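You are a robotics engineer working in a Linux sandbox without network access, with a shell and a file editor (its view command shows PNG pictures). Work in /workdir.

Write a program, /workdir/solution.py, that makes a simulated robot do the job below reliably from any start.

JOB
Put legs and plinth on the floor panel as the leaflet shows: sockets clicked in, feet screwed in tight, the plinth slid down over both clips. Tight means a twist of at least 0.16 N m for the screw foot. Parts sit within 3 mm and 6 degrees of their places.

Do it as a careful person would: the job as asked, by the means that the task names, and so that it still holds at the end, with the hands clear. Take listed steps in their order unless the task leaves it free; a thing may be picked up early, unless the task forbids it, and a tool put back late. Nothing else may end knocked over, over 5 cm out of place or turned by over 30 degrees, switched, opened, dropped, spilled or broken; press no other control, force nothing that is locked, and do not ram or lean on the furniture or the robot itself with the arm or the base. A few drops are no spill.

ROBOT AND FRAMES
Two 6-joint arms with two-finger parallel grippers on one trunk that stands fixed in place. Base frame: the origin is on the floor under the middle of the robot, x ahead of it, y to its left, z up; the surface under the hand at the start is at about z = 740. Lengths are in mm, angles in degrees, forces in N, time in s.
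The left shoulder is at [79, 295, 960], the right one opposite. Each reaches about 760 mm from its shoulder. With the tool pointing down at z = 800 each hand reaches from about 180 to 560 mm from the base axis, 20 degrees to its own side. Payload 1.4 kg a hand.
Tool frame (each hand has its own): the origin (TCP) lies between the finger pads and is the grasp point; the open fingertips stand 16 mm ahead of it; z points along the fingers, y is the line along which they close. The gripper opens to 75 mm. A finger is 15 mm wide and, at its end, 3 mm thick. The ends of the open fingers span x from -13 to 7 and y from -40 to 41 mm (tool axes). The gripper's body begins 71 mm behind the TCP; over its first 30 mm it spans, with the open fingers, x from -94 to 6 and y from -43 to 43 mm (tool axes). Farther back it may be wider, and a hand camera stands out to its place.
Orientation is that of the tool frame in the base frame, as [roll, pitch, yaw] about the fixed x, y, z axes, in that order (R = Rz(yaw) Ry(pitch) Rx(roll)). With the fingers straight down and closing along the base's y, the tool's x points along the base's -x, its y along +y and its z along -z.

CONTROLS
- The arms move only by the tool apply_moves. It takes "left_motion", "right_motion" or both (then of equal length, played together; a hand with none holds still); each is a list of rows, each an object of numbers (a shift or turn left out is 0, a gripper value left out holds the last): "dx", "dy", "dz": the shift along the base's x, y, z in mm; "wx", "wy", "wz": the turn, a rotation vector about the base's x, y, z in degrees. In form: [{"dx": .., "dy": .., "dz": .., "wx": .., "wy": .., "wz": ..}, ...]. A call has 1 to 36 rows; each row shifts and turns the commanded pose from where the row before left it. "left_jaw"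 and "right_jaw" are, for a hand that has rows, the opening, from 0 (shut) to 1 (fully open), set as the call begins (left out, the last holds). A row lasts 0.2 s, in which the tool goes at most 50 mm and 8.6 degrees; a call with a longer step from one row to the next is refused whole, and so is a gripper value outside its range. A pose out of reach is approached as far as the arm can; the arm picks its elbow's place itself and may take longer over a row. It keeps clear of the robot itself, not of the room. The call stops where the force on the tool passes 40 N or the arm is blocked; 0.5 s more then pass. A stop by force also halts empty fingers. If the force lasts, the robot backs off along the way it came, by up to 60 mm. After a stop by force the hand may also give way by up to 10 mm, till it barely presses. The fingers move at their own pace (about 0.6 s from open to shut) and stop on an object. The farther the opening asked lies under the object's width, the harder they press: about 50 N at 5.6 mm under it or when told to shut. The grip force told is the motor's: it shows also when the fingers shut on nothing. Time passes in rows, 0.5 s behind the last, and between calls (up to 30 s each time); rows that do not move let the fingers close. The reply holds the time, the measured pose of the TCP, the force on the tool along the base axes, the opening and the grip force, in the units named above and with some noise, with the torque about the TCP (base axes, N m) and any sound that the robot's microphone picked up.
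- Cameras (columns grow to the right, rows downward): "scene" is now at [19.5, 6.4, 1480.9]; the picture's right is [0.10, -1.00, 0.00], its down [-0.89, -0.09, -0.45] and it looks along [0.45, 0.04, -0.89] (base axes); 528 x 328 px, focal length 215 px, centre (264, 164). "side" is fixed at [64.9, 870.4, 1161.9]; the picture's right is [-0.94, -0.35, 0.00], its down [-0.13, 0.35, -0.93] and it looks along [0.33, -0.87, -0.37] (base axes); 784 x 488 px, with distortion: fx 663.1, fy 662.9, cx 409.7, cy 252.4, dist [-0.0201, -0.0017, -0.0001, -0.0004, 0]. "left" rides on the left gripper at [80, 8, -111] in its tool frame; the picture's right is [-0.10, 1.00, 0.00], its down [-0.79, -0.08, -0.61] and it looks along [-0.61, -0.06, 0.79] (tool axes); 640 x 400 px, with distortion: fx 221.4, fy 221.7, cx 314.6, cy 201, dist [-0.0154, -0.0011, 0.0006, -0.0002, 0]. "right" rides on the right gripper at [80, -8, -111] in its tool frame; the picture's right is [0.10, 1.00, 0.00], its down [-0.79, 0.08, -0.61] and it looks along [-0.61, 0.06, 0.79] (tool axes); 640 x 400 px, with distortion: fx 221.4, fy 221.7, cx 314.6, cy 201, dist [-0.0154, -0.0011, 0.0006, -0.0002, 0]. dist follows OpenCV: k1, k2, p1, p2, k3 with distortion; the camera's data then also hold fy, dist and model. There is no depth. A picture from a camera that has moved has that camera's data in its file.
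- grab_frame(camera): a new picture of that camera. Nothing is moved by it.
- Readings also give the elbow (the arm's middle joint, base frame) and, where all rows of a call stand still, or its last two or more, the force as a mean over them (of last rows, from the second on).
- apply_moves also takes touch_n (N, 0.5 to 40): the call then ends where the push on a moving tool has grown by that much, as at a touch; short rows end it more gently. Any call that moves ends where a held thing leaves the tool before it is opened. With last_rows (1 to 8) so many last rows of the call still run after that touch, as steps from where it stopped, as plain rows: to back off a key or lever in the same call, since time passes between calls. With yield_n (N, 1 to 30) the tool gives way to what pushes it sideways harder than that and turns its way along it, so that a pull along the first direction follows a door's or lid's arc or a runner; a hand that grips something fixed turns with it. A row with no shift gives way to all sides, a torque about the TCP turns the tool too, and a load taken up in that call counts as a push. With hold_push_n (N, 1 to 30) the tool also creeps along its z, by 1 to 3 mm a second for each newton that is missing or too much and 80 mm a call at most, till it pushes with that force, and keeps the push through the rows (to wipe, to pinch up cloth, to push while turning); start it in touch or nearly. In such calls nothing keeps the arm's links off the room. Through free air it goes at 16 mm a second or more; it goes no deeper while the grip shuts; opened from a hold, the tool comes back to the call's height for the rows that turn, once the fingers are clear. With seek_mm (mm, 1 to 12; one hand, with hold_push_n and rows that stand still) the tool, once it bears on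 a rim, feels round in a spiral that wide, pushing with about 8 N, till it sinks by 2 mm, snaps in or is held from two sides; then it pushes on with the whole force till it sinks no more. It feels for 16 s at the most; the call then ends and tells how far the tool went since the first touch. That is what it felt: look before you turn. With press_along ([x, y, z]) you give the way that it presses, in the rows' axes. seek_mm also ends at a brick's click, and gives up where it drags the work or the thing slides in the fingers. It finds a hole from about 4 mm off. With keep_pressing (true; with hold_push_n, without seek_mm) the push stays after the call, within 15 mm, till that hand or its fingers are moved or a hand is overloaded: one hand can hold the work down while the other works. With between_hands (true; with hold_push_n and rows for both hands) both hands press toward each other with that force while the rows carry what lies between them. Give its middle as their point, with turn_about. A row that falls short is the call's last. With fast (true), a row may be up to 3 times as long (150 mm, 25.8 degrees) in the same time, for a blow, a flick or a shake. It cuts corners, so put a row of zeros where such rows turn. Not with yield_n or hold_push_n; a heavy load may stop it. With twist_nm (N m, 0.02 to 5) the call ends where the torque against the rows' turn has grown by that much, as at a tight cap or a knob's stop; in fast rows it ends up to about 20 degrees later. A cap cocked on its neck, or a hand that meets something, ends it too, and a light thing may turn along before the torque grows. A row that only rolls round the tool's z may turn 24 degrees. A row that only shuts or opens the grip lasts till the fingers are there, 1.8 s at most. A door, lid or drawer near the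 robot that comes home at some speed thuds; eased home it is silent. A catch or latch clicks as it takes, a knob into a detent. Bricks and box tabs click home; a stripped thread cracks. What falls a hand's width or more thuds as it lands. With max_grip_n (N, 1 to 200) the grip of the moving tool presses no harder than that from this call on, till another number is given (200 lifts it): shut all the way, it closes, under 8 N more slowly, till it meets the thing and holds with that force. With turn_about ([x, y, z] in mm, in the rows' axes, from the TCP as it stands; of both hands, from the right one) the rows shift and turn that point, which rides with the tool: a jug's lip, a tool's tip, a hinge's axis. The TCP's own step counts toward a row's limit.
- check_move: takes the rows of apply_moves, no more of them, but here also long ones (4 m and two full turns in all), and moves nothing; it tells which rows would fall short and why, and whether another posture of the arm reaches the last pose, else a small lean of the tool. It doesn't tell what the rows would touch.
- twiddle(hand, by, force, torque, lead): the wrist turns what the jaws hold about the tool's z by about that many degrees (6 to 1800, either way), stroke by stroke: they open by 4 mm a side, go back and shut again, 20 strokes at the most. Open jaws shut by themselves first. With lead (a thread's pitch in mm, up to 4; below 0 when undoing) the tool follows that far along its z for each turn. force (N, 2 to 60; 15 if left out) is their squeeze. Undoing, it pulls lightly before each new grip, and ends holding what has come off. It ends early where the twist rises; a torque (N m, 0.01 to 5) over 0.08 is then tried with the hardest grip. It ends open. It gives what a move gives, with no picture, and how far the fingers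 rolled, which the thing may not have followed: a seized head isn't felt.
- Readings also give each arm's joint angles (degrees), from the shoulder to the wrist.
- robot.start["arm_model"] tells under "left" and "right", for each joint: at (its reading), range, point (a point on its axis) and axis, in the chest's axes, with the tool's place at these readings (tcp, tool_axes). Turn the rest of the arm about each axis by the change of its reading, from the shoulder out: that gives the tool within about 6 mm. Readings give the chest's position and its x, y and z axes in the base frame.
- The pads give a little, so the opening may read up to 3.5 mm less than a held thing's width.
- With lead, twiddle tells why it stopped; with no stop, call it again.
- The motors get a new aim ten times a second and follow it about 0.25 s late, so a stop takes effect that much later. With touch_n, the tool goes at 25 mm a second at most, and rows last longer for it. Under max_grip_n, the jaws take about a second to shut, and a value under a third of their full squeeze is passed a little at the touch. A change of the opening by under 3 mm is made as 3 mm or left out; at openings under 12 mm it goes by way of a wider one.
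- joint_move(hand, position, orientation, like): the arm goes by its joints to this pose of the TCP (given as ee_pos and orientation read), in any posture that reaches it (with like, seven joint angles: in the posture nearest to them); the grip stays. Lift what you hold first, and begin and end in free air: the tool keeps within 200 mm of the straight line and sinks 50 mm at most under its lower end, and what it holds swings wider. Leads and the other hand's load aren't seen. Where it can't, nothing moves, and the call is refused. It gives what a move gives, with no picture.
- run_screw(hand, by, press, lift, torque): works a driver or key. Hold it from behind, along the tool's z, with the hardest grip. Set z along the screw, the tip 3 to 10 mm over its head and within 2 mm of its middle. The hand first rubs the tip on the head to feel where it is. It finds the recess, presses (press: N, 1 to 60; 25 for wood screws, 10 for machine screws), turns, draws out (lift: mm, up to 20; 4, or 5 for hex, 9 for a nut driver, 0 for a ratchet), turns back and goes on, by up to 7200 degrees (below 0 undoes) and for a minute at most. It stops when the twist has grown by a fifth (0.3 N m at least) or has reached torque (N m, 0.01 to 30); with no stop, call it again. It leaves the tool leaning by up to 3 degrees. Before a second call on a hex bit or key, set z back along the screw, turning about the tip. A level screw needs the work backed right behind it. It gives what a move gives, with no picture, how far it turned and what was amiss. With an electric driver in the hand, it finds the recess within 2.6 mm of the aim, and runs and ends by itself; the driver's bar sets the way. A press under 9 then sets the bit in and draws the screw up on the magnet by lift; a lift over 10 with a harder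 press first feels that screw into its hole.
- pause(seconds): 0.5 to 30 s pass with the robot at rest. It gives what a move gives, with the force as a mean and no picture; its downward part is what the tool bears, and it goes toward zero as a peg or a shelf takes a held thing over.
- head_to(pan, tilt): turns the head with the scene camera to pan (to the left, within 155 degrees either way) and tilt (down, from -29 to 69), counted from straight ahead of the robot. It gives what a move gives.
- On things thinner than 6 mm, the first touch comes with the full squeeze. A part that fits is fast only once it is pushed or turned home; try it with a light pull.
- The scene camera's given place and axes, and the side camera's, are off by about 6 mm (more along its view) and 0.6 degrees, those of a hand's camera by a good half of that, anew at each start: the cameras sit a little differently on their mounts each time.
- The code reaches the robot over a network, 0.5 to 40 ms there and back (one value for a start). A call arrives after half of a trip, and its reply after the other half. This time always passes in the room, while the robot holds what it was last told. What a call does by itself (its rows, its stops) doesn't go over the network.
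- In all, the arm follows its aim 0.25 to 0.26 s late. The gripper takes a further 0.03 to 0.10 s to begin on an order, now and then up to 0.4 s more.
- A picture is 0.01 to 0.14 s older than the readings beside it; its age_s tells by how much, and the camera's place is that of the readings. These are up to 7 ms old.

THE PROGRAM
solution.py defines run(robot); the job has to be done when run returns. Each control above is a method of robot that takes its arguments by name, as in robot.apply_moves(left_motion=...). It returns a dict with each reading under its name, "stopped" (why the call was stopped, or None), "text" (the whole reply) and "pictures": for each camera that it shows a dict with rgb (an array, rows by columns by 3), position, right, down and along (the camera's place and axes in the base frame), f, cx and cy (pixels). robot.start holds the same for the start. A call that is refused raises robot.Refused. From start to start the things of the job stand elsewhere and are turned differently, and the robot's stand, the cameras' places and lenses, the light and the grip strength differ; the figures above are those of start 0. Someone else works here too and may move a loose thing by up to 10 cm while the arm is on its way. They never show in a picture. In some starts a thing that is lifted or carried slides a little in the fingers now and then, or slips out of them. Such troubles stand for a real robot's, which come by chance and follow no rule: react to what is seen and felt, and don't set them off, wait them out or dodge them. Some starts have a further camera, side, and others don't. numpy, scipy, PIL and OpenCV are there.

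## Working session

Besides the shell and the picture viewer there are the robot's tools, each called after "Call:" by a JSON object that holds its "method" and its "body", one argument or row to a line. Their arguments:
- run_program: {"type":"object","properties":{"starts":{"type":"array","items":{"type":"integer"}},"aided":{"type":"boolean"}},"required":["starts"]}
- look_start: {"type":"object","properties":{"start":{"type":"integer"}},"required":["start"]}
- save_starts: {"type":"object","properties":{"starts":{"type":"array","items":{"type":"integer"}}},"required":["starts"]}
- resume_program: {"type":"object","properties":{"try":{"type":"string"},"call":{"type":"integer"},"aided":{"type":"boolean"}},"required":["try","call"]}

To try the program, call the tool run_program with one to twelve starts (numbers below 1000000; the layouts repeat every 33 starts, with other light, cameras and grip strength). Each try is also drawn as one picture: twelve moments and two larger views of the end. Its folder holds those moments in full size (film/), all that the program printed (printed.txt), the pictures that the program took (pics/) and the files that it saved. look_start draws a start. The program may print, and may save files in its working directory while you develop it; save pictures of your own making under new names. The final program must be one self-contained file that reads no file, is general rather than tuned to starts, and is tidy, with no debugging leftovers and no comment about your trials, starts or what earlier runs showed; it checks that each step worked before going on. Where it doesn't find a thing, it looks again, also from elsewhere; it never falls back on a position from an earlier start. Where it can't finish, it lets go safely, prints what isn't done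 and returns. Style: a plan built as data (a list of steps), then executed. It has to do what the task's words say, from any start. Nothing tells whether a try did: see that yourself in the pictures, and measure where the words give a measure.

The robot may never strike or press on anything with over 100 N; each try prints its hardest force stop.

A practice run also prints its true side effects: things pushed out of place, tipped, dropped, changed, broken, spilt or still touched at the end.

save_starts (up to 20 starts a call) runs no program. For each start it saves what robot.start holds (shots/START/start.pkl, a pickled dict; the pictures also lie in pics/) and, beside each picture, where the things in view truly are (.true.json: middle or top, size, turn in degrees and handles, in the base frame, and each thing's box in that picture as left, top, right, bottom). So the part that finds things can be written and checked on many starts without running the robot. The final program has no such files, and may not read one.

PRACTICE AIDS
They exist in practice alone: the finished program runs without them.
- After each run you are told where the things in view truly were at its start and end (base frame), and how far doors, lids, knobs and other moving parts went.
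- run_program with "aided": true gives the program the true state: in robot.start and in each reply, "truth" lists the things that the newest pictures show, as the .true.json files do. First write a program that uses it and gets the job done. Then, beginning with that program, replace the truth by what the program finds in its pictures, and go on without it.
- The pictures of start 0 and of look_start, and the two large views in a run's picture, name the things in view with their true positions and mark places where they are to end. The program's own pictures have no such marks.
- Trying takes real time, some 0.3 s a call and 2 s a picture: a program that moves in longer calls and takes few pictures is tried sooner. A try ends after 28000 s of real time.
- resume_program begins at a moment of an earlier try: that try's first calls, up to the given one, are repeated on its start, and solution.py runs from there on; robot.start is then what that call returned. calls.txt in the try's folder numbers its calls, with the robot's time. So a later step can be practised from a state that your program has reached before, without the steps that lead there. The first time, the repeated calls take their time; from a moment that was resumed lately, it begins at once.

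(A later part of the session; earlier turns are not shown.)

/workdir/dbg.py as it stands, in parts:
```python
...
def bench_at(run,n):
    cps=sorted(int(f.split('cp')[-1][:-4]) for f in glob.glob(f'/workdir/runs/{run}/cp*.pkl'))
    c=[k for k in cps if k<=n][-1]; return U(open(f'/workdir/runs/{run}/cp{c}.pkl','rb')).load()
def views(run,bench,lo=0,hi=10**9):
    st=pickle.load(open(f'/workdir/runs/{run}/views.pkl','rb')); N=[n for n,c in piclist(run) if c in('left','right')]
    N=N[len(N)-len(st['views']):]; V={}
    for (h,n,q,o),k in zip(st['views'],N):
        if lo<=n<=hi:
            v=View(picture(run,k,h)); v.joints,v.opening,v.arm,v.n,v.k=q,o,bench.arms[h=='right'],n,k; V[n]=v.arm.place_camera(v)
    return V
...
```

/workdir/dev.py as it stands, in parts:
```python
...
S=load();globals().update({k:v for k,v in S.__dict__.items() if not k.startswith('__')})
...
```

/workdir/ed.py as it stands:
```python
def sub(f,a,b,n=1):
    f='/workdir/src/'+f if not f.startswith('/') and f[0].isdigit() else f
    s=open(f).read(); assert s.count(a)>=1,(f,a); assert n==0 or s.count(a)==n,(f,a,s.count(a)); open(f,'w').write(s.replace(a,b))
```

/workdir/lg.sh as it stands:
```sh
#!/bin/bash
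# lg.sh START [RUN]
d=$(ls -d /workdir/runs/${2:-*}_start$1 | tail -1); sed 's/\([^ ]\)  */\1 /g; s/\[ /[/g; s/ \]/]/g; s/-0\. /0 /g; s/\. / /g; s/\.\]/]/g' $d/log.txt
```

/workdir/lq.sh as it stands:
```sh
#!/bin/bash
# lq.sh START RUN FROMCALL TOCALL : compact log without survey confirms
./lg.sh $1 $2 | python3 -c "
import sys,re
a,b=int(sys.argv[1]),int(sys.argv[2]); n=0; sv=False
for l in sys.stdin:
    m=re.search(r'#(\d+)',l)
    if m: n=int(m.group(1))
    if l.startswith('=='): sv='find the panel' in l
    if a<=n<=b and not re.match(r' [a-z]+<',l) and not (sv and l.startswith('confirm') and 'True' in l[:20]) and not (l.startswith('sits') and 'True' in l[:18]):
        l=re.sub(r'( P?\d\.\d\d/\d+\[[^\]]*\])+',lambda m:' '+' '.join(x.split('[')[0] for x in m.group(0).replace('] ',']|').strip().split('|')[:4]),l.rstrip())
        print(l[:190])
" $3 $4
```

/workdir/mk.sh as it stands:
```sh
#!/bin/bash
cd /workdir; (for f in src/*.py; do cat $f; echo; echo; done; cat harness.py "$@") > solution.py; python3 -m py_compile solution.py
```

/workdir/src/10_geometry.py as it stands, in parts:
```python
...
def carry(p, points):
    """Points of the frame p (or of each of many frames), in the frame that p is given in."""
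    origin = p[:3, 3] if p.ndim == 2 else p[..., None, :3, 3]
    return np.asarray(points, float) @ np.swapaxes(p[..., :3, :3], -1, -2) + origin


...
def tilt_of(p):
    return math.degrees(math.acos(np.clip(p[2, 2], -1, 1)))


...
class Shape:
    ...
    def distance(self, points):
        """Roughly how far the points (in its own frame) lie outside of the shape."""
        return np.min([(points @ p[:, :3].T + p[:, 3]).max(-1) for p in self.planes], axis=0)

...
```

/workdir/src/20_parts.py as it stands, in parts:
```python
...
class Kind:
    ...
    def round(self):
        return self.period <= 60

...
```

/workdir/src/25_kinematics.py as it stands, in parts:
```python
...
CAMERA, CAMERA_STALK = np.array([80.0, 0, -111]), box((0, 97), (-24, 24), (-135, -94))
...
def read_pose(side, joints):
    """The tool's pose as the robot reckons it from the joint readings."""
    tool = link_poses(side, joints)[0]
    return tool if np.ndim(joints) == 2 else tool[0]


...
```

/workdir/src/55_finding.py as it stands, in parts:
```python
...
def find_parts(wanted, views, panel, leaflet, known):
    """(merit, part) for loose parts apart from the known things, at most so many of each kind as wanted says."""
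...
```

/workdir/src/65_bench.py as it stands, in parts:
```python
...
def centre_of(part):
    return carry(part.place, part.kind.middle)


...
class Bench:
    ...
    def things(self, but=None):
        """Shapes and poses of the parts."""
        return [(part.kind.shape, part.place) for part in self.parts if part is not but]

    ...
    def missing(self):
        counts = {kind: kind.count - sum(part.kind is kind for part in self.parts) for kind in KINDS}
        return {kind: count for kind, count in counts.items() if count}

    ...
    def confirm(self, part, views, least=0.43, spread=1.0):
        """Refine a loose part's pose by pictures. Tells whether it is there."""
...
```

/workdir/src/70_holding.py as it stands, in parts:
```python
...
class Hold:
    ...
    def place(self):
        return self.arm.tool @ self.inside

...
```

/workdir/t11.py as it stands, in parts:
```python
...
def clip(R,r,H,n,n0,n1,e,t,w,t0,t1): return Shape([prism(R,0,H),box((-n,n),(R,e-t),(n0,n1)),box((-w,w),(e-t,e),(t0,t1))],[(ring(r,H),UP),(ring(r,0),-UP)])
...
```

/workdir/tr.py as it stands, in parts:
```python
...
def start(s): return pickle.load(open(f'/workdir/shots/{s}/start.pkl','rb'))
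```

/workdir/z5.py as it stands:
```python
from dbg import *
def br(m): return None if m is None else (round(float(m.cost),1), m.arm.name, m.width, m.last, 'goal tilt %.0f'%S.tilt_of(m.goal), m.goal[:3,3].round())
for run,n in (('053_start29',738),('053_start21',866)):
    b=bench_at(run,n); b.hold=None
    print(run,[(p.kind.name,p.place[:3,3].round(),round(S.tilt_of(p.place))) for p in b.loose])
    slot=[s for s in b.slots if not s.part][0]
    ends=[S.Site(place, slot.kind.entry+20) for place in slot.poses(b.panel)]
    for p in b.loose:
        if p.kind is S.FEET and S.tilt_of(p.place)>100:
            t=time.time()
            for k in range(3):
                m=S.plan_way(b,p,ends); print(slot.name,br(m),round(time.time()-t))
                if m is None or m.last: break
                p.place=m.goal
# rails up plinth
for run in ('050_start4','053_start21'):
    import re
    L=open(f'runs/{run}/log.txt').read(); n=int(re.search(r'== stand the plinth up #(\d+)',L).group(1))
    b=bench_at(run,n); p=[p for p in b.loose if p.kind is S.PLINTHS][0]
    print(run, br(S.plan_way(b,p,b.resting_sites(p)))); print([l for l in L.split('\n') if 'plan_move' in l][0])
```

```bash
cd /workdir && cat src/10_geometry.py; grep -n "CAMERA\b" src/*.py
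```

```text
# ---------------------------------------------------------------- geometry

UP = np.array([0.0, 0.0, 1.0])


def turn(vector):
    """Rotation matrix of a rotation vector in degrees."""
    return cv2.Rodrigues(np.radians(np.array(vector, float)))[0]


def turn_of(matrix):
    """Rotation vector, in degrees, of a rotation matrix or a pose."""
    return np.degrees(Rotation.from_matrix(matrix[:3, :3]).as_rotvec())


def pose(place=(0, 0, 0), rotation=(0, 0, 0)):
    """4x4 pose from a place and a rotation matrix or vector."""
    result = np.eye(4)
    result[:3, :3] = turn(rotation) if np.ndim(rotation) == 1 else rotation
    result[:3, 3] = place
    return result


def yawed(degrees):
    return pose(rotation=(0, 0, degrees))


def inverse(p):
    return np.linalg.inv(p)


def carry(p, points):
    """Points of the frame p (or of each of many frames), in the frame that p is given in."""
    origin = p[:3, 3] if p.ndim == 2 else p[..., None, :3, 3]
    return np.asarray(points, float) @ np.swapaxes(p[..., :3, :3], -1, -2) + origin


def nudged(p, step):
    """p shifted by step[:3] and turned about its origin by step[3:], in world axes (also for many steps)."""
    step = np.asarray(step, float)
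    result = np.broadcast_to(p, (*step.shape[:-1], 4, 4)).copy()
    result[..., :3, :3] = Rotation.from_rotvec(step[..., 3:], True).as_matrix() @ p[..., :3, :3]
    result[..., :3, 3] += step[..., :3]
    return result


def shifted(p, shift):
    result = p.copy()
    result[..., :3, 3] += shift
    return result


def raised(p, height):
    return shifted(p, UP * height)


def step_to(a, b):
    """The step with which nudged() takes a to b."""
    return np.r_[b[:3, 3] - a[:3, 3], turn_of(b[:3, :3] @ a[:3, :3].T)]


def unit(vectors):
    return vectors / (np.linalg.norm(vectors, axis=-1, keepdims=True) + 1e-12)


def heading(vector):
    return math.degrees(math.atan2(vector[1], vector[0]))


def tilt_of(p):
    return math.degrees(math.acos(np.clip(p[2, 2], -1, 1)))


def wrapped(angle, period=360):
    return (angle + period / 2) % period - period / 2


def ring(radius, z, sides=40, phase=0.0):
    angles = np.radians(phase) + np.arange(sides) * 2 * np.pi / sides
    return np.c_[radius * np.cos(angles), radius * np.sin(angles), np.full(sides, z)]


def prism(radius, low, high, sides=40, phase=0.0):
    return np.r_[ring(radius, low, sides, phase), ring(radius, high, sides, phase)]


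def box(xs, ys, zs):
    return np.array(list(itertools.product(xs, ys, zs)), float)


class Shape:
    """A union of convex solids, with the rims of its holes and points along all its edges."""

    def __init__(self, solids, rims=(), spacing=2.5):
        self.solids, self.rims, self.planes, lines = solids, rims, [], []
        for vertices in solids:
            hull = ConvexHull(vertices)
            self.planes.append(np.unique(hull.equations.round(6), axis=0))
            for face, others in enumerate(hull.neighbors):
                for corner, other in enumerate(others):
                    first, second = hull.equations[[face, other], :3]
                    if face < other and first @ second < 0.9999:
                        ends = vertices[np.delete(hull.simplices[face], corner)]
                        lines.append((*ends, first, second, first @ second > 0.95))
        for loop, normal in rims:
            lines += [(a, b, normal, normal, False) for a, b in zip(loop, np.roll(loop, 1, 0))]
        rows = []
        for a, b, first, second, smooth in lines:
            length = np.linalg.norm(b - a)
            count = math.ceil(length / spacing)
            rows += [np.r_[a + (b - a) * (k + 0.5) / count, (b - a) / length, first, second,
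                           smooth, length / count] for k in range(count)]
        rows = np.array(rows)
        self.points, self.tangents, self.first, self.second = np.split(rows[:, :12], 4, axis=1)
        self.smooth, self.lengths = rows[:, 12] > 0, rows[:, 13]
        self.corners = np.concatenate(solids)
        self.radius = np.linalg.norm(self.corners, axis=1).max()

    def hides(self, points, eye, margin):
        """Which points the shape, grown by margin, hides from the eye (all in its own frame)."""
        hidden = np.zeros(len(points), bool)
        for planes in self.planes:
            near = points @ planes[:, :3].T + planes[:, 3] - margin
            slope = near - (planes[:, :3] @ eye + planes[:, 3] - margin) + 1e-9
            crossing = near / slope
            enter = np.where(slope > 0, crossing, 0).max(1)
            leave = np.where(slope < 0, crossing, 1).min(1)
            hidden |= np.maximum(enter, 0) < np.minimum(leave, 1)
        return hidden

    def distance(self, points):
        """Roughly how far the points (in its own frame) lie outside of the shape."""
        return np.min([(points @ p[:, :3].T + p[:, 3]).max(-1) for p in self.planes], axis=0)

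    def edges_from(self, eye):
        """Indices of the edge points that can be seen from the eye."""
        sight = eye - self.points
        first, second = (sight * self.first).sum(1) > 0, (sight * self.second).sum(1) > 0
        chosen = np.flatnonzero(np.where(self.smooth, first ^ second, first | second))
        return chosen[~self.hides(self.points[chosen], eye, -0.15)]


def surface_points(vertices, spacing):
    """Points on the faces of a convex solid, about that far apart."""
    hull, points = ConvexHull(vertices), []
    for a, b, c in vertices[hull.simplices]:
        count = math.ceil(2 * max(np.linalg.norm([b - a, c - a, c - b], axis=1)) / spacing)
        points += [a + (i * (b - a) + j * (c - a)) / count for i in range(count + 1) for j in range(count + 1 - i)]
    points = np.r_[vertices[hull.vertices], points]
    return points[np.unique((points / spacing).round(), axis=0, return_index=True)[1]]
src/25_kinematics.py:15:CAMERA, CAMERA_STALK = np.array([80.0, 0, -111]), box((0, 97), (-24, 24), (-135, -94))
src/60_grasps.py:40:    hidden = hand_shape(42).hides(carry(inverse(tool), CLIP_TAB.corners), CAMERA, 1)
src/60_grasps.py:41:    hidden |= TUBE.hides(CLIP_TAB.corners + UP * 20, carry(tool, CAMERA) + UP * 20, 1)
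src/60_grasps.py:104:    awkward += np.maximum(45 - ROBOT_BODY.distance(carry(read_pose(arm.side, joints), CAMERA)), 0) / 2
```

```bash
cd /workdir && python3 - <<'EOF'
from ed import sub
sub('60_grasps.py', "ROBOT_BODY.distance(carry(read_pose(arm.side, joints), CAMERA)), 0) / 2", "ROBOT_BODY.distance(carry(read_pose(arm.side, joints), [CAMERA])[:, 0]), 0) / 2")
EOF
time python3 z5.py
```

```text
053_start29 [('foot', array([ 368., -335.,  792.]), 179)]
foot 4 (26.5, 'right', np.int64(23), False, 'goal tilt 98', array([393., 106., 791.])) 22
foot 4 (7.7, 'left', np.int64(54), True, 'goal tilt 0', array([291., -57., 838.])) 27
053_start21 [('foot', array([ 383., -156.,  747.]), 3), ('foot', array([308.,  42., 801.]), 180)]
foot 3 (32.0, 'right', np.int64(23), False, 'goal tilt 98', array([320., -65., 791.])) 24
foot 3 (9.7, 'right', np.int64(54), True, 'goal tilt 0', array([229., 146., 838.])) 28
050_start4 (13.6, 'right', np.int64(29), True, 'goal tilt 0', array([384.,   3., 758.]))
 plan_move #65 Move(13.6 right w29 at goal [ 16. -59.  27.] <[384.2   3.4 758. ] y-60 t0> last)
053_start21 (13.7, 'right', np.int64(29), True, 'goal tilt 0', array([383.,  41., 758.]))
 plan_move #66 Move(13.7 right w29 at goal [  0. -60.   0.] <[382.8  41.4 758. ] y-90 t0> last)
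real	0m56.436s
user	1m22.697s
sys	0m1.678s
```

```bash
cd /workdir && ./lq.sh 21 053 690 870 | grep -v "^ *stir\|spin\|pull" | head -70
```

```text
confirm #707 False foot<[374.7 -226.5 880.1] y-17 t1> 0.16/568 TRUE d[25 -8 120] y127 t142
confirm #707 False foot<[410.6 -62.8 850] y-90 t0> 0.22/330 0.25/354 0.22/335 0.18/342 TRUE d[24 91 101] y179 t2
survey #716 panel <[330.1 41.9 758] y-90 t0> missing []
      foot<[382.9 -155.2 746.5] y1 t3>
      foot<[264.7 -262.3 746.9] y-55 t1>
      foot<[357.8 -217.9 739.1] y66 t18> (124s)
== put in foot 2 #716 t=1476.0 real=2278
put_in( foot 2 ) #716
 plan_move #716 Move(4.3 right w54 at goal [9 -34 29] <[410.6 -62.8 838] y-30 t0> last)
 plan_move #716 Move(3.9 right w54 at goal [3 -10 35] <[410.6 -62.8 838] y50 t0> last)
 plan_move #716 Move(3.9 right w54 at goal [7 -9 75] <[410.6 -62.8 838] y90 t0> last)
 choose_part #716 foot<[264.7 -262.3 746.9] y-55 t1> Move(3.9 right w54 at goal [3 -10 35] <[410.6 -62.8 838] y50 t0> last)
 confirm #718 True foot<[264.8 -262 749.2] y-54 t3> 0.75/98 TRUE d[-3 -4 -1] y-90 t0
 take #722 o53.0 e[-1.5 0.3 -1 0.2 0.3 0.3] tool [-5 -6 -69]
 lift_off #724 0.61/100 0.34/100 0.33/110 0.31/113 TRUE d[-2 -4 -0] y-90 t0
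 plan_move #724 Move(1.7 right w54 at goal [2 -9 36] <[410.6 -62.8 838] y50 t0> last)
 sight #726 0.27/104 0.26/103 0.15/112 P0.58/579 e[1.4 -0.2 36.1 1.3 -1.2 -0.8] F[0.8 -0.2 0.9]
 sight #728 0.34/100 0.33/101 0.14/113 P0.56/553 e[0.6 -0.4 25.7 0.4 0 -0.6] F[-1.2 -0.2 -0.8]
 sight #732 0.38/100 0.37/100 0.16/111 P0.58/489 e[-2.3 -1 5.9 -0.1 0.6 0.4] F[0.7 -0.3 -0.5]
 work_down #733 True e[0.5 1.8 -1.9 0.1 0 0.5] F[-0.3 -0.5 1.4] (9s)
 sits #738 True foot 2 P0.59/521 0.59/100 TRUE d[-3 -3 -0] y16 t0
== screw foot 2 tight #738 t=1522.7 real=2345
tighten( foot 2 ) #738
 choose_stroke #738 Stroke(right 10 140 -60)
 confirm #740 True foot<[410.1 -63 835.1] y50 t1> 0.81/96 0.78/95 0.81/96 0.81/96 TRUE d[-3 -2 -3] y16 t0
 sits #774 True foot 2 P0.57/689 0.58/96 TRUE d[-3 -4 2] y14 t0
== put in foot 3 #774 t=1615.8 real=2564
put_in( foot 3 ) #774
 plan_move #774 Move(5.6 right w54 at goal [33 -23 106] <[230.9 144.5 838] y50 t0> last)
 plan_move #774 Move(5.1 right w54 at goal [11 -18 64] <[230.9 144.5 838] y50 t0> last)
 choose_part #774 foot<[357.8 -217.9 739.1] y66 t18> Move(5.1 right w54 at goal [11 -18 64] <[230.9 144.5 838] y50 t0> last)
 confirm #776 True foot<[357.7 -216.8 738.4] y66 t18> 0.38/103 TRUE d[3 4 -23] y127 t142
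 take #782 o53.8 e[-0.2 -0.1 -0.3 -0.1 0.2 -0.2] tool [0 -31 81]
 lift_off #784 0.08/108 0.72/83 0.38/110 0.19/124 TRUE d[3 13 -20] y128 t143
 plan_move #784 Move(3.9 right w54 at goal [7 21 -34] <[230.9 144.5 838] y-50 t0> last)
 sight #786 0.40/70 0.25/74 0.22/74 P0.80/268 e[4.2 -4.3 35.7 0 -3 2.3] F[-0.6 0.3 0]
 sight #788 0.34/81 0.21/80 0.20/77 P0.83/227 e[-2.3 -0.1 22.9 0.1 -0.2 0.3] F[2 3.2 0.1]
 sight #792 0.40/70 0.26/73 0.25/72 P0.84/264 e[3 -5 5.6 -1.3 -0.4 -0.1] F[-0.7 0 -0.8]
 work_down #793 True e[2.3 -4 -7.8 -1.3 -0.2 -0.1] F[0 0.5 -0.6]
 sits #798 False foot 3 P0.94/141 0.43/64 TRUE d[-4 9 -16] y-8 t180
 confirm #798 True foot<[229.8 133.9 826.5] y-50 t3> 0.69/62 TRUE d[-3 -2 -28] y-8 t180
SETBACK foot 3 doesn't sit as it should
== make room for foot 3 #798 t=1651.8 real=2601
put_aside( foot<[229.8 133.9 826.5] y-50 t3> ) #798
 plan_move #798 Move(4.5 left w54 at goal [-5 -9 -60] <[319.8 41.5 758] y-30 t0> last)
 confirm #801 True foot<[230.2 134 825.1] y-50 t1> 0.59/93 TRUE d[-3 -3 -29] y-8 t180
 take #805 o52.8 e[0.1 -0.6 -1.3 0 0.2 0.1] tool [-8 -8 -80] (7s)
 lift_off #807 0.58/105 0.41/99 0.40/99 0.36/96 TRUE d[-3 -3 -29] y-7 t180
 plan_move #807 Move(1.4 left w54 at goal [-5 -9 -60] <[319.8 41.5 758] y-30 t0> last)
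 set_down( <[319.8 41.5 758] y-30 t0> ) #807
  confirm #818 True foot<[313.2 56.9 749.6] y-31 t7> 0.40/105 0.36/110 0.13/104 0.43/97 TRUE d[-2 9 -9] y15 t180
== put in foot 3 #818 t=1689.7 real=2643
put_in( foot 3 ) #818
 plan_move #818 Move(5.9 right w54 at goal [43 -30 104] <[229.5 146.3 838] y50 t0> last)
 plan_move #818 Move(3.7 left w54 at goal [-2 -5 -55] <[229.5 146.3 838] y-70 t0> last)
 choose_part #818 foot<[313.2 56.9 749.6] y-31 t7> Move(3.7 left w54 at goal [-2 -5 -55] <[229.5 146.3 838] y-70 t0> last)
 confirm #820 True foot<[306.4 52.4 746.9] y-30 t6> 0.40/92 TRUE d[-8 2 -11] y15 t180
 plan_move #820 Move(3.6 left w54 at goal [0 0 -45] <[229.5 146.3 838] y-30 t0> last)
 confirm #822 True foot<[304.6 52.6 744.5] y-31 t8> 0.51/90 TRUE d[-10 2 -14] y15 t180
SETBACK the foot wasn't gripped as meant
== find the panel and the parts #828 t=1707.7 real=2660
free_hands( ) #828
confirm #866 False foot<[304.6 52.6 744.5] y-31 t8> 0.34/299 TRUE d[-8 4 -14] y18 t180
confirm #866 False foot<[229.5 145.5 850] y-90 t0> 0.13/380 0.17/386 0.17/387 0.19/400 TRUE d[-82 100 92] y18 t180
survey #866 panel <[329.8 40.9 758] y-90 t0> missing []
      foot<[382.6 -155.8 746.6] y1 t3>
      foot<[308.3 42.1 801] y44 t180> (65s)
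== put in foot 3 #866 t=1779.8 real=2725
put_in( foot 3 ) #866
 plan_move #866 Move(5.3 right w54 at goal [38 -27 105] <[229.5 145.5 838] y50 t0> last)
```

```bash
cd /workdir && cat > z6.py <<'EOF'
from dbg import *
run='053_start21'
def show(p): return (p.place[:3,3].round(), 'centre', S.centre_of(p).round(), 'tilt', round(S.tilt_of(p.place)))
# single views
for cp,n in ((774,776),(798,801),(818,820),(818,822)):
    b=bench_at(run,cp); b.hold=None
    V=views(run,b,n,n); v=list(V.values())[-1]
    p=[p for p in b.loose if p.kind is S.FEET and (p.place[1,3]<-200 or p.place[1,3]>0)][0]
    before=show(p); r=b.confirm(p,[v]); print(n,before,'->',r,show(p))
# survey
b=bench_at(run,716); vs=list(views(run,b,660,716).values()); print(len(vs))
b.loose=[p for p in b.loose if p.kind is not S.FEET]
t=time.time()
for merit,p in S.find_parts(b.missing(),vs,b.panel,b.leaflet,b.things()): print(round(merit,2),show(p))
print(time.time()-t)
EOF
time python3 z6.py
```

```text
776 (array([ 358., -218.,  739.]), 'centre', array([ 351., -217.,  759.]), 'tilt', 18) -> True (array([ 358., -217.,  738.]), 'centre', array([ 351., -216.,  758.]), 'tilt', 18)
801 (array([230., 134., 826.]), 'centre', array([230., 135., 847.]), 'tilt', 3) -> True (array([230., 134., 897.]), 'centre', array([230., 134., 876.]), 'tilt', 180)
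820 (array([313.,  57., 750.]), 'centre', array([311.,  57., 770.]), 'tilt', 7) -> True (array([306.,  52., 747.]), 'centre', array([305.,  50., 768.]), 'tilt', 6)
822 (array([313.,  57., 750.]), 'centre', array([311.,  57., 770.]), 'tilt', 7) -> True (array([303.,  49., 818.]), 'centre', array([304.,  50., 797.]), 'tilt', 174)
23
1.29 (array([ 383., -156.,  748.]), 'centre', array([ 383., -156.,  769.]), 'tilt', 3)
1.29 (array([ 265., -262.,  747.]), 'centre', array([ 265., -263.,  768.]), 'tilt', 1)
0.82 (array([ 343., -237.,  800.]), 'centre', array([ 345., -224.,  783.]), 'tilt', 141)
10.058334827423096
real	0m12.429s
user	0m14.006s
sys	0m0.262s
```

```bash
cd /workdir && for s in 29 22 28; do grep "^==" runs/053_start$s/log.txt | tail -12; echo; done; tail -3 runs/053_start29/calls.txt | cut -c1-200; grep -n "^ *738\b" runs/053_start29/calls.txt | cut -c1-200
```

```text
== put in foot 3 #678 t=1373.1 real=2231
== screw foot 3 tight #700 t=1405.4 real=2292
== put in foot 4 #738 t=1503.8 real=2498
== find the panel and the parts #738 t=1503.8 real=2503
== put in foot 4 #776 t=1578.8 real=2564
== find the panel and the parts #776 t=1578.8 real=2569
== put in foot 4 #814 t=1661.4 real=2629
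== find the panel and the parts #814 t=1661.4 real=2633
== put in foot 4 #852 t=1746.4 real=2699
== find the panel and the parts #852 t=1746.4 real=2704
== put in foot 4 #890 t=1830.0 real=2757
== find the panel and the parts #890 t=1830.0 real=2762

== put in clip 1 #389 t=757.3 real=1087
== find the panel and the parts #392 t=769.6 real=1098
== put in clip 1 #431 t=848.8 real=1192
== put in clip 2 #461 t=932.9 real=1315
== find the panel and the parts #471 t=949.7 real=1332
== put in clip 2 #510 t=1023.9 real=1413
== put in clip 2 #546 t=1125.2 real=1611
== put in clip 2 #561 t=1151.1 real=1648
== put in the plinth #579 t=1180.5 real=1693
== find the panel and the parts #611 t=1234.4 real=1765
== find the panel and the parts #612 t=1235.2 real=1766
== find the panel and the parts #615 t=1237.3 real=1768

== put in the plinth #454 t=837.1 real=1260
== put in foot 1 #532 t=987.4 real=1583
== screw foot 1 tight #557 t=1026.8 real=1649
== put in foot 2 #602 t=1138.1 real=1975
== find the panel and the parts #614 t=1160.2 real=1997
== put in foot 2 #660 t=1242.8 real=2082
== screw foot 2 tight #682 t=1290.6 real=2156
== put in foot 3 #731 t=1405.0 real=2483
== screw foot 3 tight #752 t=1436.1 real=2538
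== put in foot 4 #791 t=1535.4 real=2742
== screw foot 4 tight #814 t=1571.3 real=2791
== look the work over #854 t=1667.6 real=2982

888 1827.1 s grab_frame
889 1830.0 s apply_moves
890 1830.0 s grab_frame
738:738 1503.8 s grab_frame
```

```bash
cd /workdir && cat runs/053_start22/printed.txt; cat > ov.py <<'EOF'
RESUMES = {1503.8: ('053_start29', 738), 1180.5: ('053_start22', 579), 837.1: ('053_start28', 454)}
MAXSET = 16
_run2 = run
def run(robot):
    global RESUME, STOP_AT
    RESUME = RESUMES[min(RESUMES, key=lambda t: abs(t - robot.start['time']))]
    if RESUME[0] != '053_start29': STOP_AT = ('put in foot',)
    _run2(robot)
EOF
./mk.sh ov.py
```

```text
put in socket 3: the left arm was stopped: stopped in row 6 (left hand): the held thing left the tool; the commanded pose is now the measured one
put in clip 1: the clip isn't where it was
put in clip 2: something is in the fingers' way
put in clip 2: clip 2 doesn't sit as it should
put in clip 2: clip 2 doesn't sit as it should
put in the plinth: the left arm was stopped: out of reach
find the panel and the parts: the right arm was stopped: out of reach
find the panel and the parts: the right arm was stopped: out of reach
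```

Call:
{"method": "resume_program", "body": {
  "try": "053_start28",
  "call": 454,
  "aided": true
}}

```text
start 28: the program ran to its end; ended at 1201 s after 187 calls; force stops 0; side effects: none; picture: runs/054_start28/film.png
truly, at the start (base frame, mm): floor panel middle [410.0, 0.0, 749.0], turned -90.0 degrees; leg tube middle [264.0, 325.0, 794.0], turned -128.0 degrees; plinth clip middle [598.0, -242.0, 747.0], turned 18.0 degrees; leg tube middle [333.0, 193.0, 794.0], turned 143.0 degrees; plinth clip middle [481.0, -296.0, 756.0], turned 159.0 degrees; leg tube middle [453.0, 199.0, 794.0], turned -93.0 degrees; leg tube middle [572.0, 201.0, 785.0], turned -179.0 degrees; short plinth middle [365.0, -405.0, 799.0], turned 165.0 degrees; leg socket middle [309.0, 446.0, 763.0], turned 78.0 degrees; leg socket middle [532.0, 409.0, 763.0], turned -111.0 degrees; leg socket middle [337.0, 316.0, 768.0], turned -87.0 degrees; leg socket middle [529.0, 317.0, 767.0], turned 88.0 degrees; screw foot middle [344.0, -202.0, 770.0], turned -32.0 degrees; screw foot middle [318.0, -310.0, 771.0], turned -90.0 degrees; screw foot middle [439.0, -209.0, 770.0], turned 174.0 degrees; screw foot middle [405.0, -310.0, 771.0], turned -90.0 degrees
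truly, at the end (base frame, mm): floor panel middle [409.0, 1.0, 749.0], turned -90.0 degrees; leg tube middle [308.0, 106.0, 810.0], turned -151.0 degrees; plinth clip middle [496.0, 106.0, 791.0], turned 90.0 degrees; leg tube middle [489.0, -104.0, 809.0], turned 90.0 degrees; plinth clip middle [496.0, -104.0, 791.0], turned 91.0 degrees; leg tube middle [489.0, 106.0, 809.0], turned -90.0 degrees; leg tube middle [309.0, -104.0, 809.0], turned 150.0 degrees; short plinth middle [529.0, 2.0, 808.0], turned 90.0 degrees; leg socket middle [309.0, 106.0, 767.0], turned -90.0 degrees; leg socket middle [489.0, -104.0, 766.0], turned 90.0 degrees; leg socket middle [309.0, -104.0, 766.0], turned -90.0 degrees; leg socket middle [489.0, 106.0, 766.0], turned 90.0 degrees; screw foot middle [344.0, -202.0, 770.0], turned -33.0 degrees; screw foot middle [318.0, -310.0, 771.0], turned -90.0 degrees; screw foot middle [440.0, -222.0, 770.0], turned 173.0 degrees; screw foot middle [405.0, -310.0, 771.0], turned -90.0 degrees
put in the plinth: the left arm was stopped: stopped in row 16 (left hand): the arm was blocked; the commanded pose is now the measured one
```

Call:
{"method": "resume_program", "body": {
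  "try": "053_start22",
  "call": 579,
  "aided": true
}}

```text
start 22: the program ran to its end; ended at 1229 s after 33 calls; force stops 0; side effects: none; picture: runs/055_start22/film.png
truly, at the start (base frame, mm): floor panel middle [384.0, -18.0, 749.0], turned -90.0 degrees; leg tube middle [266.0, 349.0, 794.0], turned 73.0 degrees; plinth clip middle [585.0, -265.0, 747.0], turned -4.0 degrees; leg tube middle [545.0, 309.0, 794.0], turned -5.0 degrees; plinth clip middle [500.0, -310.0, 756.0], turned 90.0 degrees; leg tube middle [456.0, 184.0, 794.0], turned 88.0 degrees; leg tube middle [600.0, 259.0, 785.0], turned -52.0 degrees; short plinth middle [410.0, -403.0, 799.0], turned 0.0 degrees; leg socket middle [277.0, 428.0, 763.0], turned 94.0 degrees; leg socket middle [475.0, 395.0, 768.0], turned -90.0 degrees; leg socket middle [359.0, 331.0, 768.0], turned -151.0 degrees; leg socket middle [475.0, 308.0, 768.0], turned -90.0 degrees; screw foot middle [318.0, -223.0, 771.0], turned -90.0 degrees; screw foot middle [318.0, -310.0, 771.0], turned -90.0 degrees; screw foot middle [405.0, -223.0, 771.0], turned -90.0 degrees; screw foot middle [418.0, -342.0, 770.0], turned 0.0 degrees
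truly, at the end (base frame, mm): floor panel middle [384.0, -18.0, 749.0], turned -90.0 degrees; leg tube middle [286.0, 88.0, 810.0], turned 29.0 degrees; plinth clip middle [470.0, -123.0, 791.0], turned 90.0 degrees; leg tube middle [463.0, -123.0, 809.0], turned -30.0 degrees; plinth clip middle [472.0, 87.0, 791.0], turned 90.0 degrees; leg tube middle [464.0, 87.0, 809.0], turned 90.0 degrees; leg tube middle [283.0, -122.0, 809.0], turned -91.0 degrees; short plinth middle [503.0, -18.0, 808.0], turned 90.0 degrees; leg socket middle [463.0, -123.0, 766.0], turned -90.0 degrees; leg socket middle [285.0, 88.0, 767.0], turned 90.0 degrees; leg socket middle [283.0, -122.0, 766.0], turned 90.0 degrees; leg socket middle [465.0, 87.0, 766.0], turned -90.0 degrees; screw foot middle [317.0, -223.0, 771.0], turned -90.0 degrees; screw foot middle [317.0, -310.0, 771.0], turned -90.0 degrees; screw foot middle [404.0, -223.0, 771.0], turned -90.0 degrees; screw foot middle [417.0, -342.0, 770.0], turned 0.0 degrees
```

Call:
{"method": "resume_program", "body": {
  "try": "053_start29",
  "call": 738,
  "aided": true
}}

```text
start 29: the program ran to its end; ended at 1928 s after 175 calls; force stops 0; side effects: none; picture: runs/056_start29/film.png
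truly, at the start (base frame, mm): floor panel middle [400.0, 43.0, 749.0], turned -93.0 degrees; leg tube middle [214.0, 284.0, 794.0], turned 60.0 degrees; plinth clip middle [450.0, -175.0, 756.0], turned 90.0 degrees; leg tube middle [384.0, 355.0, 794.0], turned -36.0 degrees; plinth clip middle [521.0, -245.0, 753.0], turned -58.0 degrees; leg tube middle [402.0, 184.0, 774.0], turned -2.0 degrees; leg tube middle [443.0, 327.0, 794.0], turned -124.0 degrees; short plinth middle [360.0, -353.0, 799.0], turned 0.0 degrees; leg socket middle [229.0, 409.0, 767.0], turned -8.0 degrees; leg socket middle [425.0, 445.0, 768.0], turned -90.0 degrees; leg socket middle [316.0, 352.0, 768.0], turned 8.0 degrees; leg socket middle [522.0, 377.0, 758.0], turned -3.0 degrees; screw foot middle [268.0, -173.0, 771.0], turned -90.0 degrees; screw foot middle [293.0, -275.0, 770.0], turned 9.0 degrees; screw foot middle [355.0, -173.0, 771.0], turned -90.0 degrees; screw foot middle [388.0, -274.0, 770.0], turned 59.0 degrees
truly, at the end (base frame, mm): floor panel middle [399.0, 42.0, 749.0], turned -93.0 degrees; leg tube middle [306.0, 153.0, 809.0], turned 84.0 degrees; plinth clip middle [493.0, 142.0, 792.0], turned 86.0 degrees; leg tube middle [472.0, -67.0, 809.0], turned -96.0 degrees; plinth clip middle [480.0, -67.0, 791.0], turned 86.0 degrees; leg tube middle [293.0, -56.0, 809.0], turned -35.0 degrees; leg tube middle [485.0, 143.0, 809.0], turned -156.0 degrees; short plinth middle [519.0, 35.0, 808.0], turned 86.0 degrees; leg socket middle [306.0, 153.0, 766.0], turned -93.0 degrees; leg socket middle [293.0, -56.0, 766.0], turned -93.0 degrees; leg socket middle [485.0, 142.0, 766.0], turned 87.0 degrees; leg socket middle [473.0, -67.0, 766.0], turned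 -93.0 degrees; screw foot middle [484.0, 143.0, 848.0], turned -40.0 degrees; screw foot middle [306.0, 153.0, 847.0], turned -8.0 degrees; screw foot middle [472.0, -67.0, 847.0], turned -44.0 degrees; screw foot middle [293.0, -56.0, 847.0], turned -6.0 degrees
put in foot 4: the foot isn't where it was
All parts are in place.
```

```bash
cd /workdir && ./lq.sh 28 054 454 700 | grep -v "^ *stir" | head -70
```

```text
== put in the plinth #454 t=0 real=915
hang_plinth( the plinth ) #454
 plan_move #454 None
 plan_move #454 None
 plan_scoop #454 Scoop(21.3 right swing 30 edge [0 -9 100] [0 -12 0])
 choose_part #454 plinth<[395.9 21.3 766.1] y-0 t90> Scoop(21.3 right swing 30 edge [0 -9 100] [0 -12 0])
 confirm #457 True plinth<[397.4 23.8 767.2] y0 t90> 0.77/90 0.78/90 TRUE d[4 7 1] y180 t90
 scoop_up( plinth<[397.4 23.8 767.2] y0 t90> Scoop(21.3 right swing 30 edge [0 -9 100] [0 -12 0]) ) #457
 lift_off #472 0.10/48 0.18/42 0.32/20 0.40/36 TRUE d[8 1 2] y-180 t63 (6s)
 plan_move #472 Move(17.2 right w16 at goal [0 -13 -0] <[401.7 1.3 758] y0 t0> rest)
 set_down( <[401.7 1.3 758] y0 t0> ) #472
  confirm #484 True plinth<[398.6 -2.8 760.6] y0 t2> 0.79/89 0.87/184 0.87/185 TRUE d[5 4 2] y-180 t0
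 plan_move #484 Move(8.9 left w16 at goal [-27 -27 -87] <[530.2 5 758] y-90 t0> last)
 confirm #487 True plinth<[399.7 -9.4 760.3] y0 t5> 0.89/144 0.89/144 TRUE d[5 0 2] y-180 t0
 take #491 o15.7 e[-0.9 2.6 -1.2 0.7 0.1 0.3] tool [-4 -35 2] (6s)
 lift_off #493 0.87/85 TRUE d[5 2 0] y-180 t4 (7s)
 plan_move #493 Move(4.1 left w16 at goal [-25 -30 -88] <[530.2 5 758] y-90 t0> last)
 sight #499 0.16/248 0.15/240 0.12/226 P0.61/497 e[20.4 -0.2 49.4 0.3 1 0.3] F[-1.2 -0.3 -3.7]
 sight #504 0.17/230 0.17/218 0.18/219 P0.63/493 e[15.1 0.6 27.3 -0.1 -0.4 0.2] F[-0.5 0.3 -3.5]
 work_down #514 False e[-1.2 -0.1 7.4 0 -0.2 -0.1] F[3.1 -0.1 9.9] (108s)
 sight #518 0.21/256 0.17/248 0.17/245 P0.60/493 e[16.2 -0.2 58.2 0.7 -0.6 0.4] F[-1.4 0.4 -3.9]
 sight #521 0.19/221 0.19/219 0.18/217 P0.62/493 e[14 0.6 27.2 0.1 -0.4 -0] F[-0.8 0.1 -3.9]
 work_down #533 False e[-0.1 -1.5 8.9 -0.4 -0.3 0] F[2.2 0.9 8.8] (112s)
 sight #537 0.15/251 0.17/247 0.12/237 P0.61/493 e[15.1 0.5 54.9 0.9 -0.2 0.4] F[-1.2 0.4 -3.7]
 sight #542 0.23/215 0.19/214 0.19/209 P0.64/493 e[13 0.5 24.2 -0.1 0 0.1] F[0.6 -0.7 -3]
   !! #552 stopped in row 16 (left hand): the arm was blocked; the commanded pose is now the measured one None
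SETBACK the left arm was stopped: stopped in row 16 (left hand): the arm was blocked; the commanded pose is now the measured one
== find the panel and the parts #552 t=1036.4 real=1515
free_hands( ) #552
 plan_move #556 Move(1.6 left w16 at goal [-27 -32 -88] <[398.9 5 758] y-90 t0> last)
 set_down( <[398.9 5 758] y-90 t0> ) #556
  confirm #568 True plinth<[391 9 758.8] y-90 t1> 0.13/44 0.70/163 0.77/162 TRUE d[0 4 1] y90 t1
survey #607 panel <[411.2 5.4 758] y-90 t0> missing []
      foot<[346.9 -198.3 747.7] y35 t2>
      foot<[442.5 -216.7 747.9] y81 t3>
      foot<[320 -306.3 748.3] y47 t3>
      foot<[407.9 -305.9 749] y-160 t2>
      plinth<[394.9 9.3 758] y-90 t0> (78s)
== put in the plinth #607 t=1132.2 real=1663
hang_plinth( the plinth ) #607
 plan_move #607 Move(9.9 left w16 at goal [-35 -35 -85] <[529.7 5.5 758] y-90 t0> last)
 choose_part #607 plinth<[394.9 9.3 758] y-90 t0> Move(9.9 left w16 at goal [-35 -35 -85] <[529.7 5.5 758] y-90 t0> last)
 confirm #609 True plinth<[393.6 8.1 759.9] y-90 t1> 0.78/127 0.79/127 TRUE d[1 4 2] y90 t0
 take #615 o15.7 e[-0.1 0.1 -1.5 0.2 0.1 0.3] tool [-35 -36 -85]
 lift_off #617 0.90/46 TRUE d[-1 6 6] y90 t1
 plan_move #617 Move(4.6 left w16 at goal [-34 -34 -84] <[529.7 5.5 758] y-90 t0> last)
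 sight #623 0.59/243 0.21/226 0.18/228 P0.62/499 e[13.2 5.2 40.8 2.3 0.7 0.7] F[1.1 -0.2 -3.2]
 sight #627 0.32/229 0.32/230 0.30/224 P0.65/499 e[12.6 -1 25.7 -0.2 0.1 -0.5] F[-0.4 0 -3]
 work_down #632 True e[-3.4 0 -1.5 0.1 0 -0.7] F[2.2 -0.7 -1.9] (20s)
 sight #635 0.30/182 0.27/177 0.25/161 P0.62/455 e[-0.9 1.2 -1.1 0 0.1 -0.2] F[-1.4 0.2 -2.5]
 sits #641 True the plinth P0.63/455 0.78/224 TRUE d[5 4 1] y90 t0
== put in foot 1 #641 t=1201.0 real=1765
END #641 t=1201.0 real=1765
```

```bash
cd /workdir && ./lq.sh 29 056 738 860 | grep -v "^ *stir\|spin\|pull" | head -50
```

```text
== find the panel and the parts #738 t=0 real=1796
free_hands( ) #738
survey #776 panel <[398 41.4 758] y-94 t0> missing []
      foot<[368.3 -334.5 791.8] y-110 t179> (62s)
== put in foot 4 #776 t=1574.4 real=1858
put_in( foot 4 ) #776
 plan_move #776 None
 plan_move #776 Move(26.6 right w23 at goal [35 -38 81] <[392.4 106.2 790.6] y-94 t98> rest) (20s)
 choose_part #776 foot<[368.3 -334.5 791.8] y-110 t179> Move(26.6 right w23 at goal [35 -38 81] <[392.4 106.2 790.6] y-94 t98> rest) (21s)
 confirm #779 True foot<[367.8 -333.1 792.3] y-111 t179> 0.80/112 0.96/57 TRUE d[-5 -2 1] y-157 t180
 take #784 o21.8 e[-0.4 -0.7 -0.7 -0.2 0 -0.2] tool [-22 32 67]
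 lift_off #786 0.44/107 0.43/104 0.40/105 0.98/52 TRUE d[-4 -2 1] y-157 t180
 plan_move #786 Move(17.4 right w23 at goal [35 -38 81] <[392.4 106.2 790.6] y-94 t98> rest) (7s)
 set_down( <[392.4 106.2 790.6] y-94 t98> ) #786
  confirm #796 True foot<[391.1 177.9 768.5] y-90 t81> 0.23/148 0.91/52 0.26/174 0.33/92 TRUE d[0 47 -5] y135 t60
 plan_move #796 Move(11.4 left w54 at goal [-42 -61 -60] <[291.1 -56.5 838] y-54 t0> last)
 confirm #799 False foot<[391.1 177.9 768.5] y-90 t81> 0.14/110 0.21/105 TRUE d[0 47 -5] y135 t60
SETBACK the foot isn't where it was
== find the panel and the parts #799 t=1659.4 real=1957
free_hands( ) #799
confirm #837 False foot<[391.1 177.9 768.5] y-90 t81> P0.70/1148 0.15/361 0.21/304 TRUE d[0 47 -5] y135 t60
survey #837 panel <[398.5 40.9 758] y-94 t0> missing []
      foot<[383.5 90.2 765] y11 t59> (61s)
== put in foot 4 #837 t=1731.0 real=2018
put_in( foot 4 ) #837
 plan_move #837 Move(10.3 left w54 at goal [-10 -24 -43] <[291.3 -56.7 838] y-74 t0> last)
 choose_part #837 foot<[383.5 90.2 765] y11 t59> Move(10.3 left w54 at goal [-10 -24 -43] <[291.3 -56.7 838] y-74 t0> last)
 confirm #839 True foot<[383.9 90.8 766.7] y11 t60> 0.86/97 0.49/133 TRUE d[0 -2 0] y135 t60
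 take #844 o52.1 e[0.1 -0.8 -1 -0.3 0.1 -0.1] tool [-35 18 60] (7s)
 lift_off #846 0.81/105 0.23/101 0.20/97 0.44/152 TRUE d[1 -2 -1] y136 t60
 plan_move #846 Move(1.4 left w54 at goal [-14 -22 -63] <[291.3 -56.7 838] y-94 t0> last)
 sight #848 0.21/123 0.23/130 0.35/149 P0.67/425 e[-0.2 0.7 43.5 0.9 1.1 -0.1] F[-0.2 -0.4 -0.1]
 sight #850 0.28/94 0.12/106 0.34/148 P0.64/416 e[0 -0.9 26.9 0.1 0.5 -0.1] F[0.3 -0.7 -0.3]
 sight #853 0.27/92 0.20/115 0.36/148 P0.66/392 e[-1.5 2 6 -1.6 -0.5 -0.1] F[1 0.3 -0.4]
 work_down #854 True e[-0.3 -1.4 -1.3 -0.6 -0.2 -0.1] F[-0.1 0.3 0.6] (8s)
 sits #859 True foot 4 P0.65/345 0.70/94 TRUE d[-2 -1 0] y-5 t0
== screw foot 4 tight #859 t=1780.4 real=2086
tighten( foot 4 ) #859
 choose_stroke #859 Stroke(right 0 140 -60)
```

```bash
cd /workdir && ./lg.sh 28 054 | sed -n '/sight #499/,/SETBACK/p' | cut -c1-200; awk '$1>=503 && $1<=516' runs/054_start28/trace.txt | cut -c1-200
```

```text
 sight #499 0.16/248[0 0 -2 0 0 0] 0.15/240[1 -2 5 -2 0 0] 0.12/226[0 -1 -3 0 0 0] P0.61/497[1 0 1 0 0 1] e[20.4 -0.2 49.4 0.3 1 0.3] F[-1.2 -0.3 -3.7]
 sight #504 0.17/230[0 -1 2 -1 0 0] 0.17/218[0 1 0 0 0 0] 0.18/219[2 1 4 0 0 0] P0.63/493[0 0 1 0 0 0] e[15.1 0.6 27.3 -0.1 -0.4 0.2] F[-0.5 0.3 -3.5]
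 stir #510 5 e[3.1 -1.1 12.3 -0.3 -1.3 -0] F[1 0.9 0.7] (15s)
 stir #511 8 e[2.1 -1.6 11.7 -0.4 -1 -0.2] F[-0.4 0.9 1] (16s)
 stir #512 8 e[-0.3 -0.8 10.8 -0.4 -0.9 -0.2] F[2.3 0.4 2.9] (15s)
 stir #513 8 e[-0.4 -0.9 10.3 -0.2 -0.4 -0.1] F[1.2 0.1 3.9] (17s)
 stir #514 5 e[-1.2 -0.1 8.4 0 -0.2 -0.1] F[3.1 -0.1 9.9] (16s)
 work_down #514 False e[-1.2 -0.1 7.4 0 -0.2 -0.1] F[3.1 -0.1 9.9] (108s)
 stir #515 5 e[1.1 2.2 1.9 0.1 -0.3 0.1] F[-0.5 -0.3 -4] (11s)
 sight #518 0.21/256[0 -3 5 -3 0 0] 0.17/248[1 -3 -1 -2 0 0] 0.17/245[2 -3 4 -2 0 0] P0.60/493[0 0 1 0 0 0] e[16.2 -0.2 58.2 0.7 -0.6 0.4] F[-1.4 0.4 -3.9]
 sight #521 0.19/221[2 -4 4 -3 0 0] 0.19/219[0 0 0 0 0 0] 0.18/217[2 0 5 0 0 0] P0.62/493[0 0 1 0 0 0] e[14 0.6 27.2 0.1 -0.4 -0] F[-0.8 0.1 -3.9]
 stir #529 5 e[2.8 -1.5 13.2 -0.4 -1.1 -0] F[1.3 -0.3 2.5] (17s)
 stir #530 8 e[1.8 -2.6 13.3 -0.7 -0.8 -0] F[2 -0.6 2.8] (15s)
 stir #531 8 e[1.4 -3.1 12.3 -0.8 -0.5 -0] F[1.6 1.2 3.7] (17s)
 stir #532 8 e[0.7 -2.3 11.8 -0.7 -0.5 -0] F[1.3 0.1 4.6] (17s)
 stir #533 5 e[-0.1 -1.5 9.9 -0.4 -0.3 0] F[2.2 0.9 8.8] (17s)
 work_down #533 False e[-0.1 -1.5 8.9 -0.4 -0.3 0] F[2.2 0.9 8.8] (112s)
 stir #534 5 e[1.2 -0.2 -0.8 -0.3 0 0.3] F[-0.6 1.4 -3.3] (18s)
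 sight #537 0.15/251[1 -3 3 -3 0 0] 0.17/247[2 -4 2 -2 0 0] 0.12/237[3 -2 4 -1 0 0] P0.61/493[0 0 1 0 0 0] e[15.1 0.5 54.9 0.9 -0.2 0.4] F[-1.2 0.4 -3.7]
 sight #542 0.23/215[4 -4 6 -2 -1 0] 0.19/214[2 0 3 0 0 0] 0.19/209[5 -2 6 0 -1 0] P0.64/493[0 0 1 0 0 0] e[13 0.5 24.2 -0.1 0 0.1] F[0.6 -0.7 -3]
 stir #548 5 e[3.4 -1 13.2 -0.4 -0.9 -0.1] F[-0.2 1.1 1.9] (17s)
 stir #549 8 e[0.9 -1.3 12.9 -0.7 -0.7 -0.2] F[0.8 1.6 2.7] (16s)
 stir #550 8 e[-0.2 -0.8 12.4 -0.5 -0.3 -0.2] F[0.3 1.5 3.2] (15s)
 stir #551 8 e[-1.4 0.3 11.5 -0.4 -0.5 -0.3] F[1.9 -0.6 6.3] (15s)
   !! #552 stopped in row 16 (left hand): the arm was blocked; the commanded pose is now the measured one None
SETBACK the left arm was stopped: stopped in row 16 (left hand): the arm was blocked; the commanded pose is now the measured one
504 925.1 l 1  [542.1, 20.9, 874.3] F [-0.5, 0.3, -3.5] T [0.06, 0.01, -0.04] o 15.7  
505 927.9 l 7  [532.1, 20.9, 874.1] F [1.1, -0.5, -3.8] T [0.01, 0.02, 0.01] o 15.7  
506 929.8 l 7  [526.4, 20.3, 875.8] F [4.3, -0.9, -3.2] T [0.06, -0.15, 0.13] o 15.7  
507 931.7 l 7  [527.4, 20.9, 863.5] F [1.3, 0.3, -1.9] T [0.05, -0.11, 0.02] o 15.7  
508 933.6 l 7  [528.1, 20.3, 858.8] F [1.4, 0.0, 0.5] T [0.1, -0.06, 0.01] o 15.7  
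509 935.6 l 7  [528.1, 20.2, 858.7] F [1.6, -0.4, 1.5] T [0.09, -0.06, 0.02] o 15.7  
510 939.3 l 16  [527.7, 19.1, 858.1] F [1.0, 0.9, 0.7] T [0.17, -0.1, -0.06] o 15.7  
511 943.0 l 16  [527.1, 18.7, 857.4] F [-0.4, 0.9, 1.0] T [0.14, -0.15, 0.09] o 15.7  
512 946.7 l 16  [525.0, 19.5, 856.5] F [2.3, 0.4, 2.9] T [0.03, -0.21, 0.1] o 15.7  
513 950.5 l 16  [525.5, 19.2, 856.1] F [1.2, 0.1, 3.9] T [-0.12, -0.19, -0.01] o 15.7  
514 954.2 l 16  [524.9, 19.7, 854.2] F [3.1, -0.1, 9.9] T [-0.23, -0.22, -0.01] o 15.7  
515 957.9 l 16  [528.5, 22.1, 875.8] F [-0.5, -0.3, -4.0] T [0.07, -0.03, -0.06] o 15.7  
516 960.0 l 8  [542.2, 20.8, 902.6] F [-1.2, -0.2, -3.7] T [0.05, 0.02, 0.02] o 15.7  
```

```bash
cd /workdir && cat > z7.py <<'EOF'
from dbg import *
run='054_start28'
b=bench_at(run,454); V=views(run,b,495,640); print(list(V))
ims=[]
for n in (503,541,626):
    k=[m for m in V if m<=n+1][-1]; v=V[k]
    im=(255*(v.image[...,::-1]/255)**0.7).clip(0,255).astype(np.uint8)
    ims.append(cv2.resize(im[::-1,::-1],None,fx=2,fy=2,interpolation=cv2.INTER_CUBIC)[100:620])
cv2.imwrite('/tmp/a.png',np.concatenate(ims))
EOF
python3 z7.py
```

```text
[496, 498, 503, 517, 520, 536, 541, 558, 568, 571, 573, 575, 578, 580, 582, 584, 586, 588, 590, 592, 594, 597, 599, 601, 603, 605, 607, 609, 617, 620, 622, 626, 634]
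```

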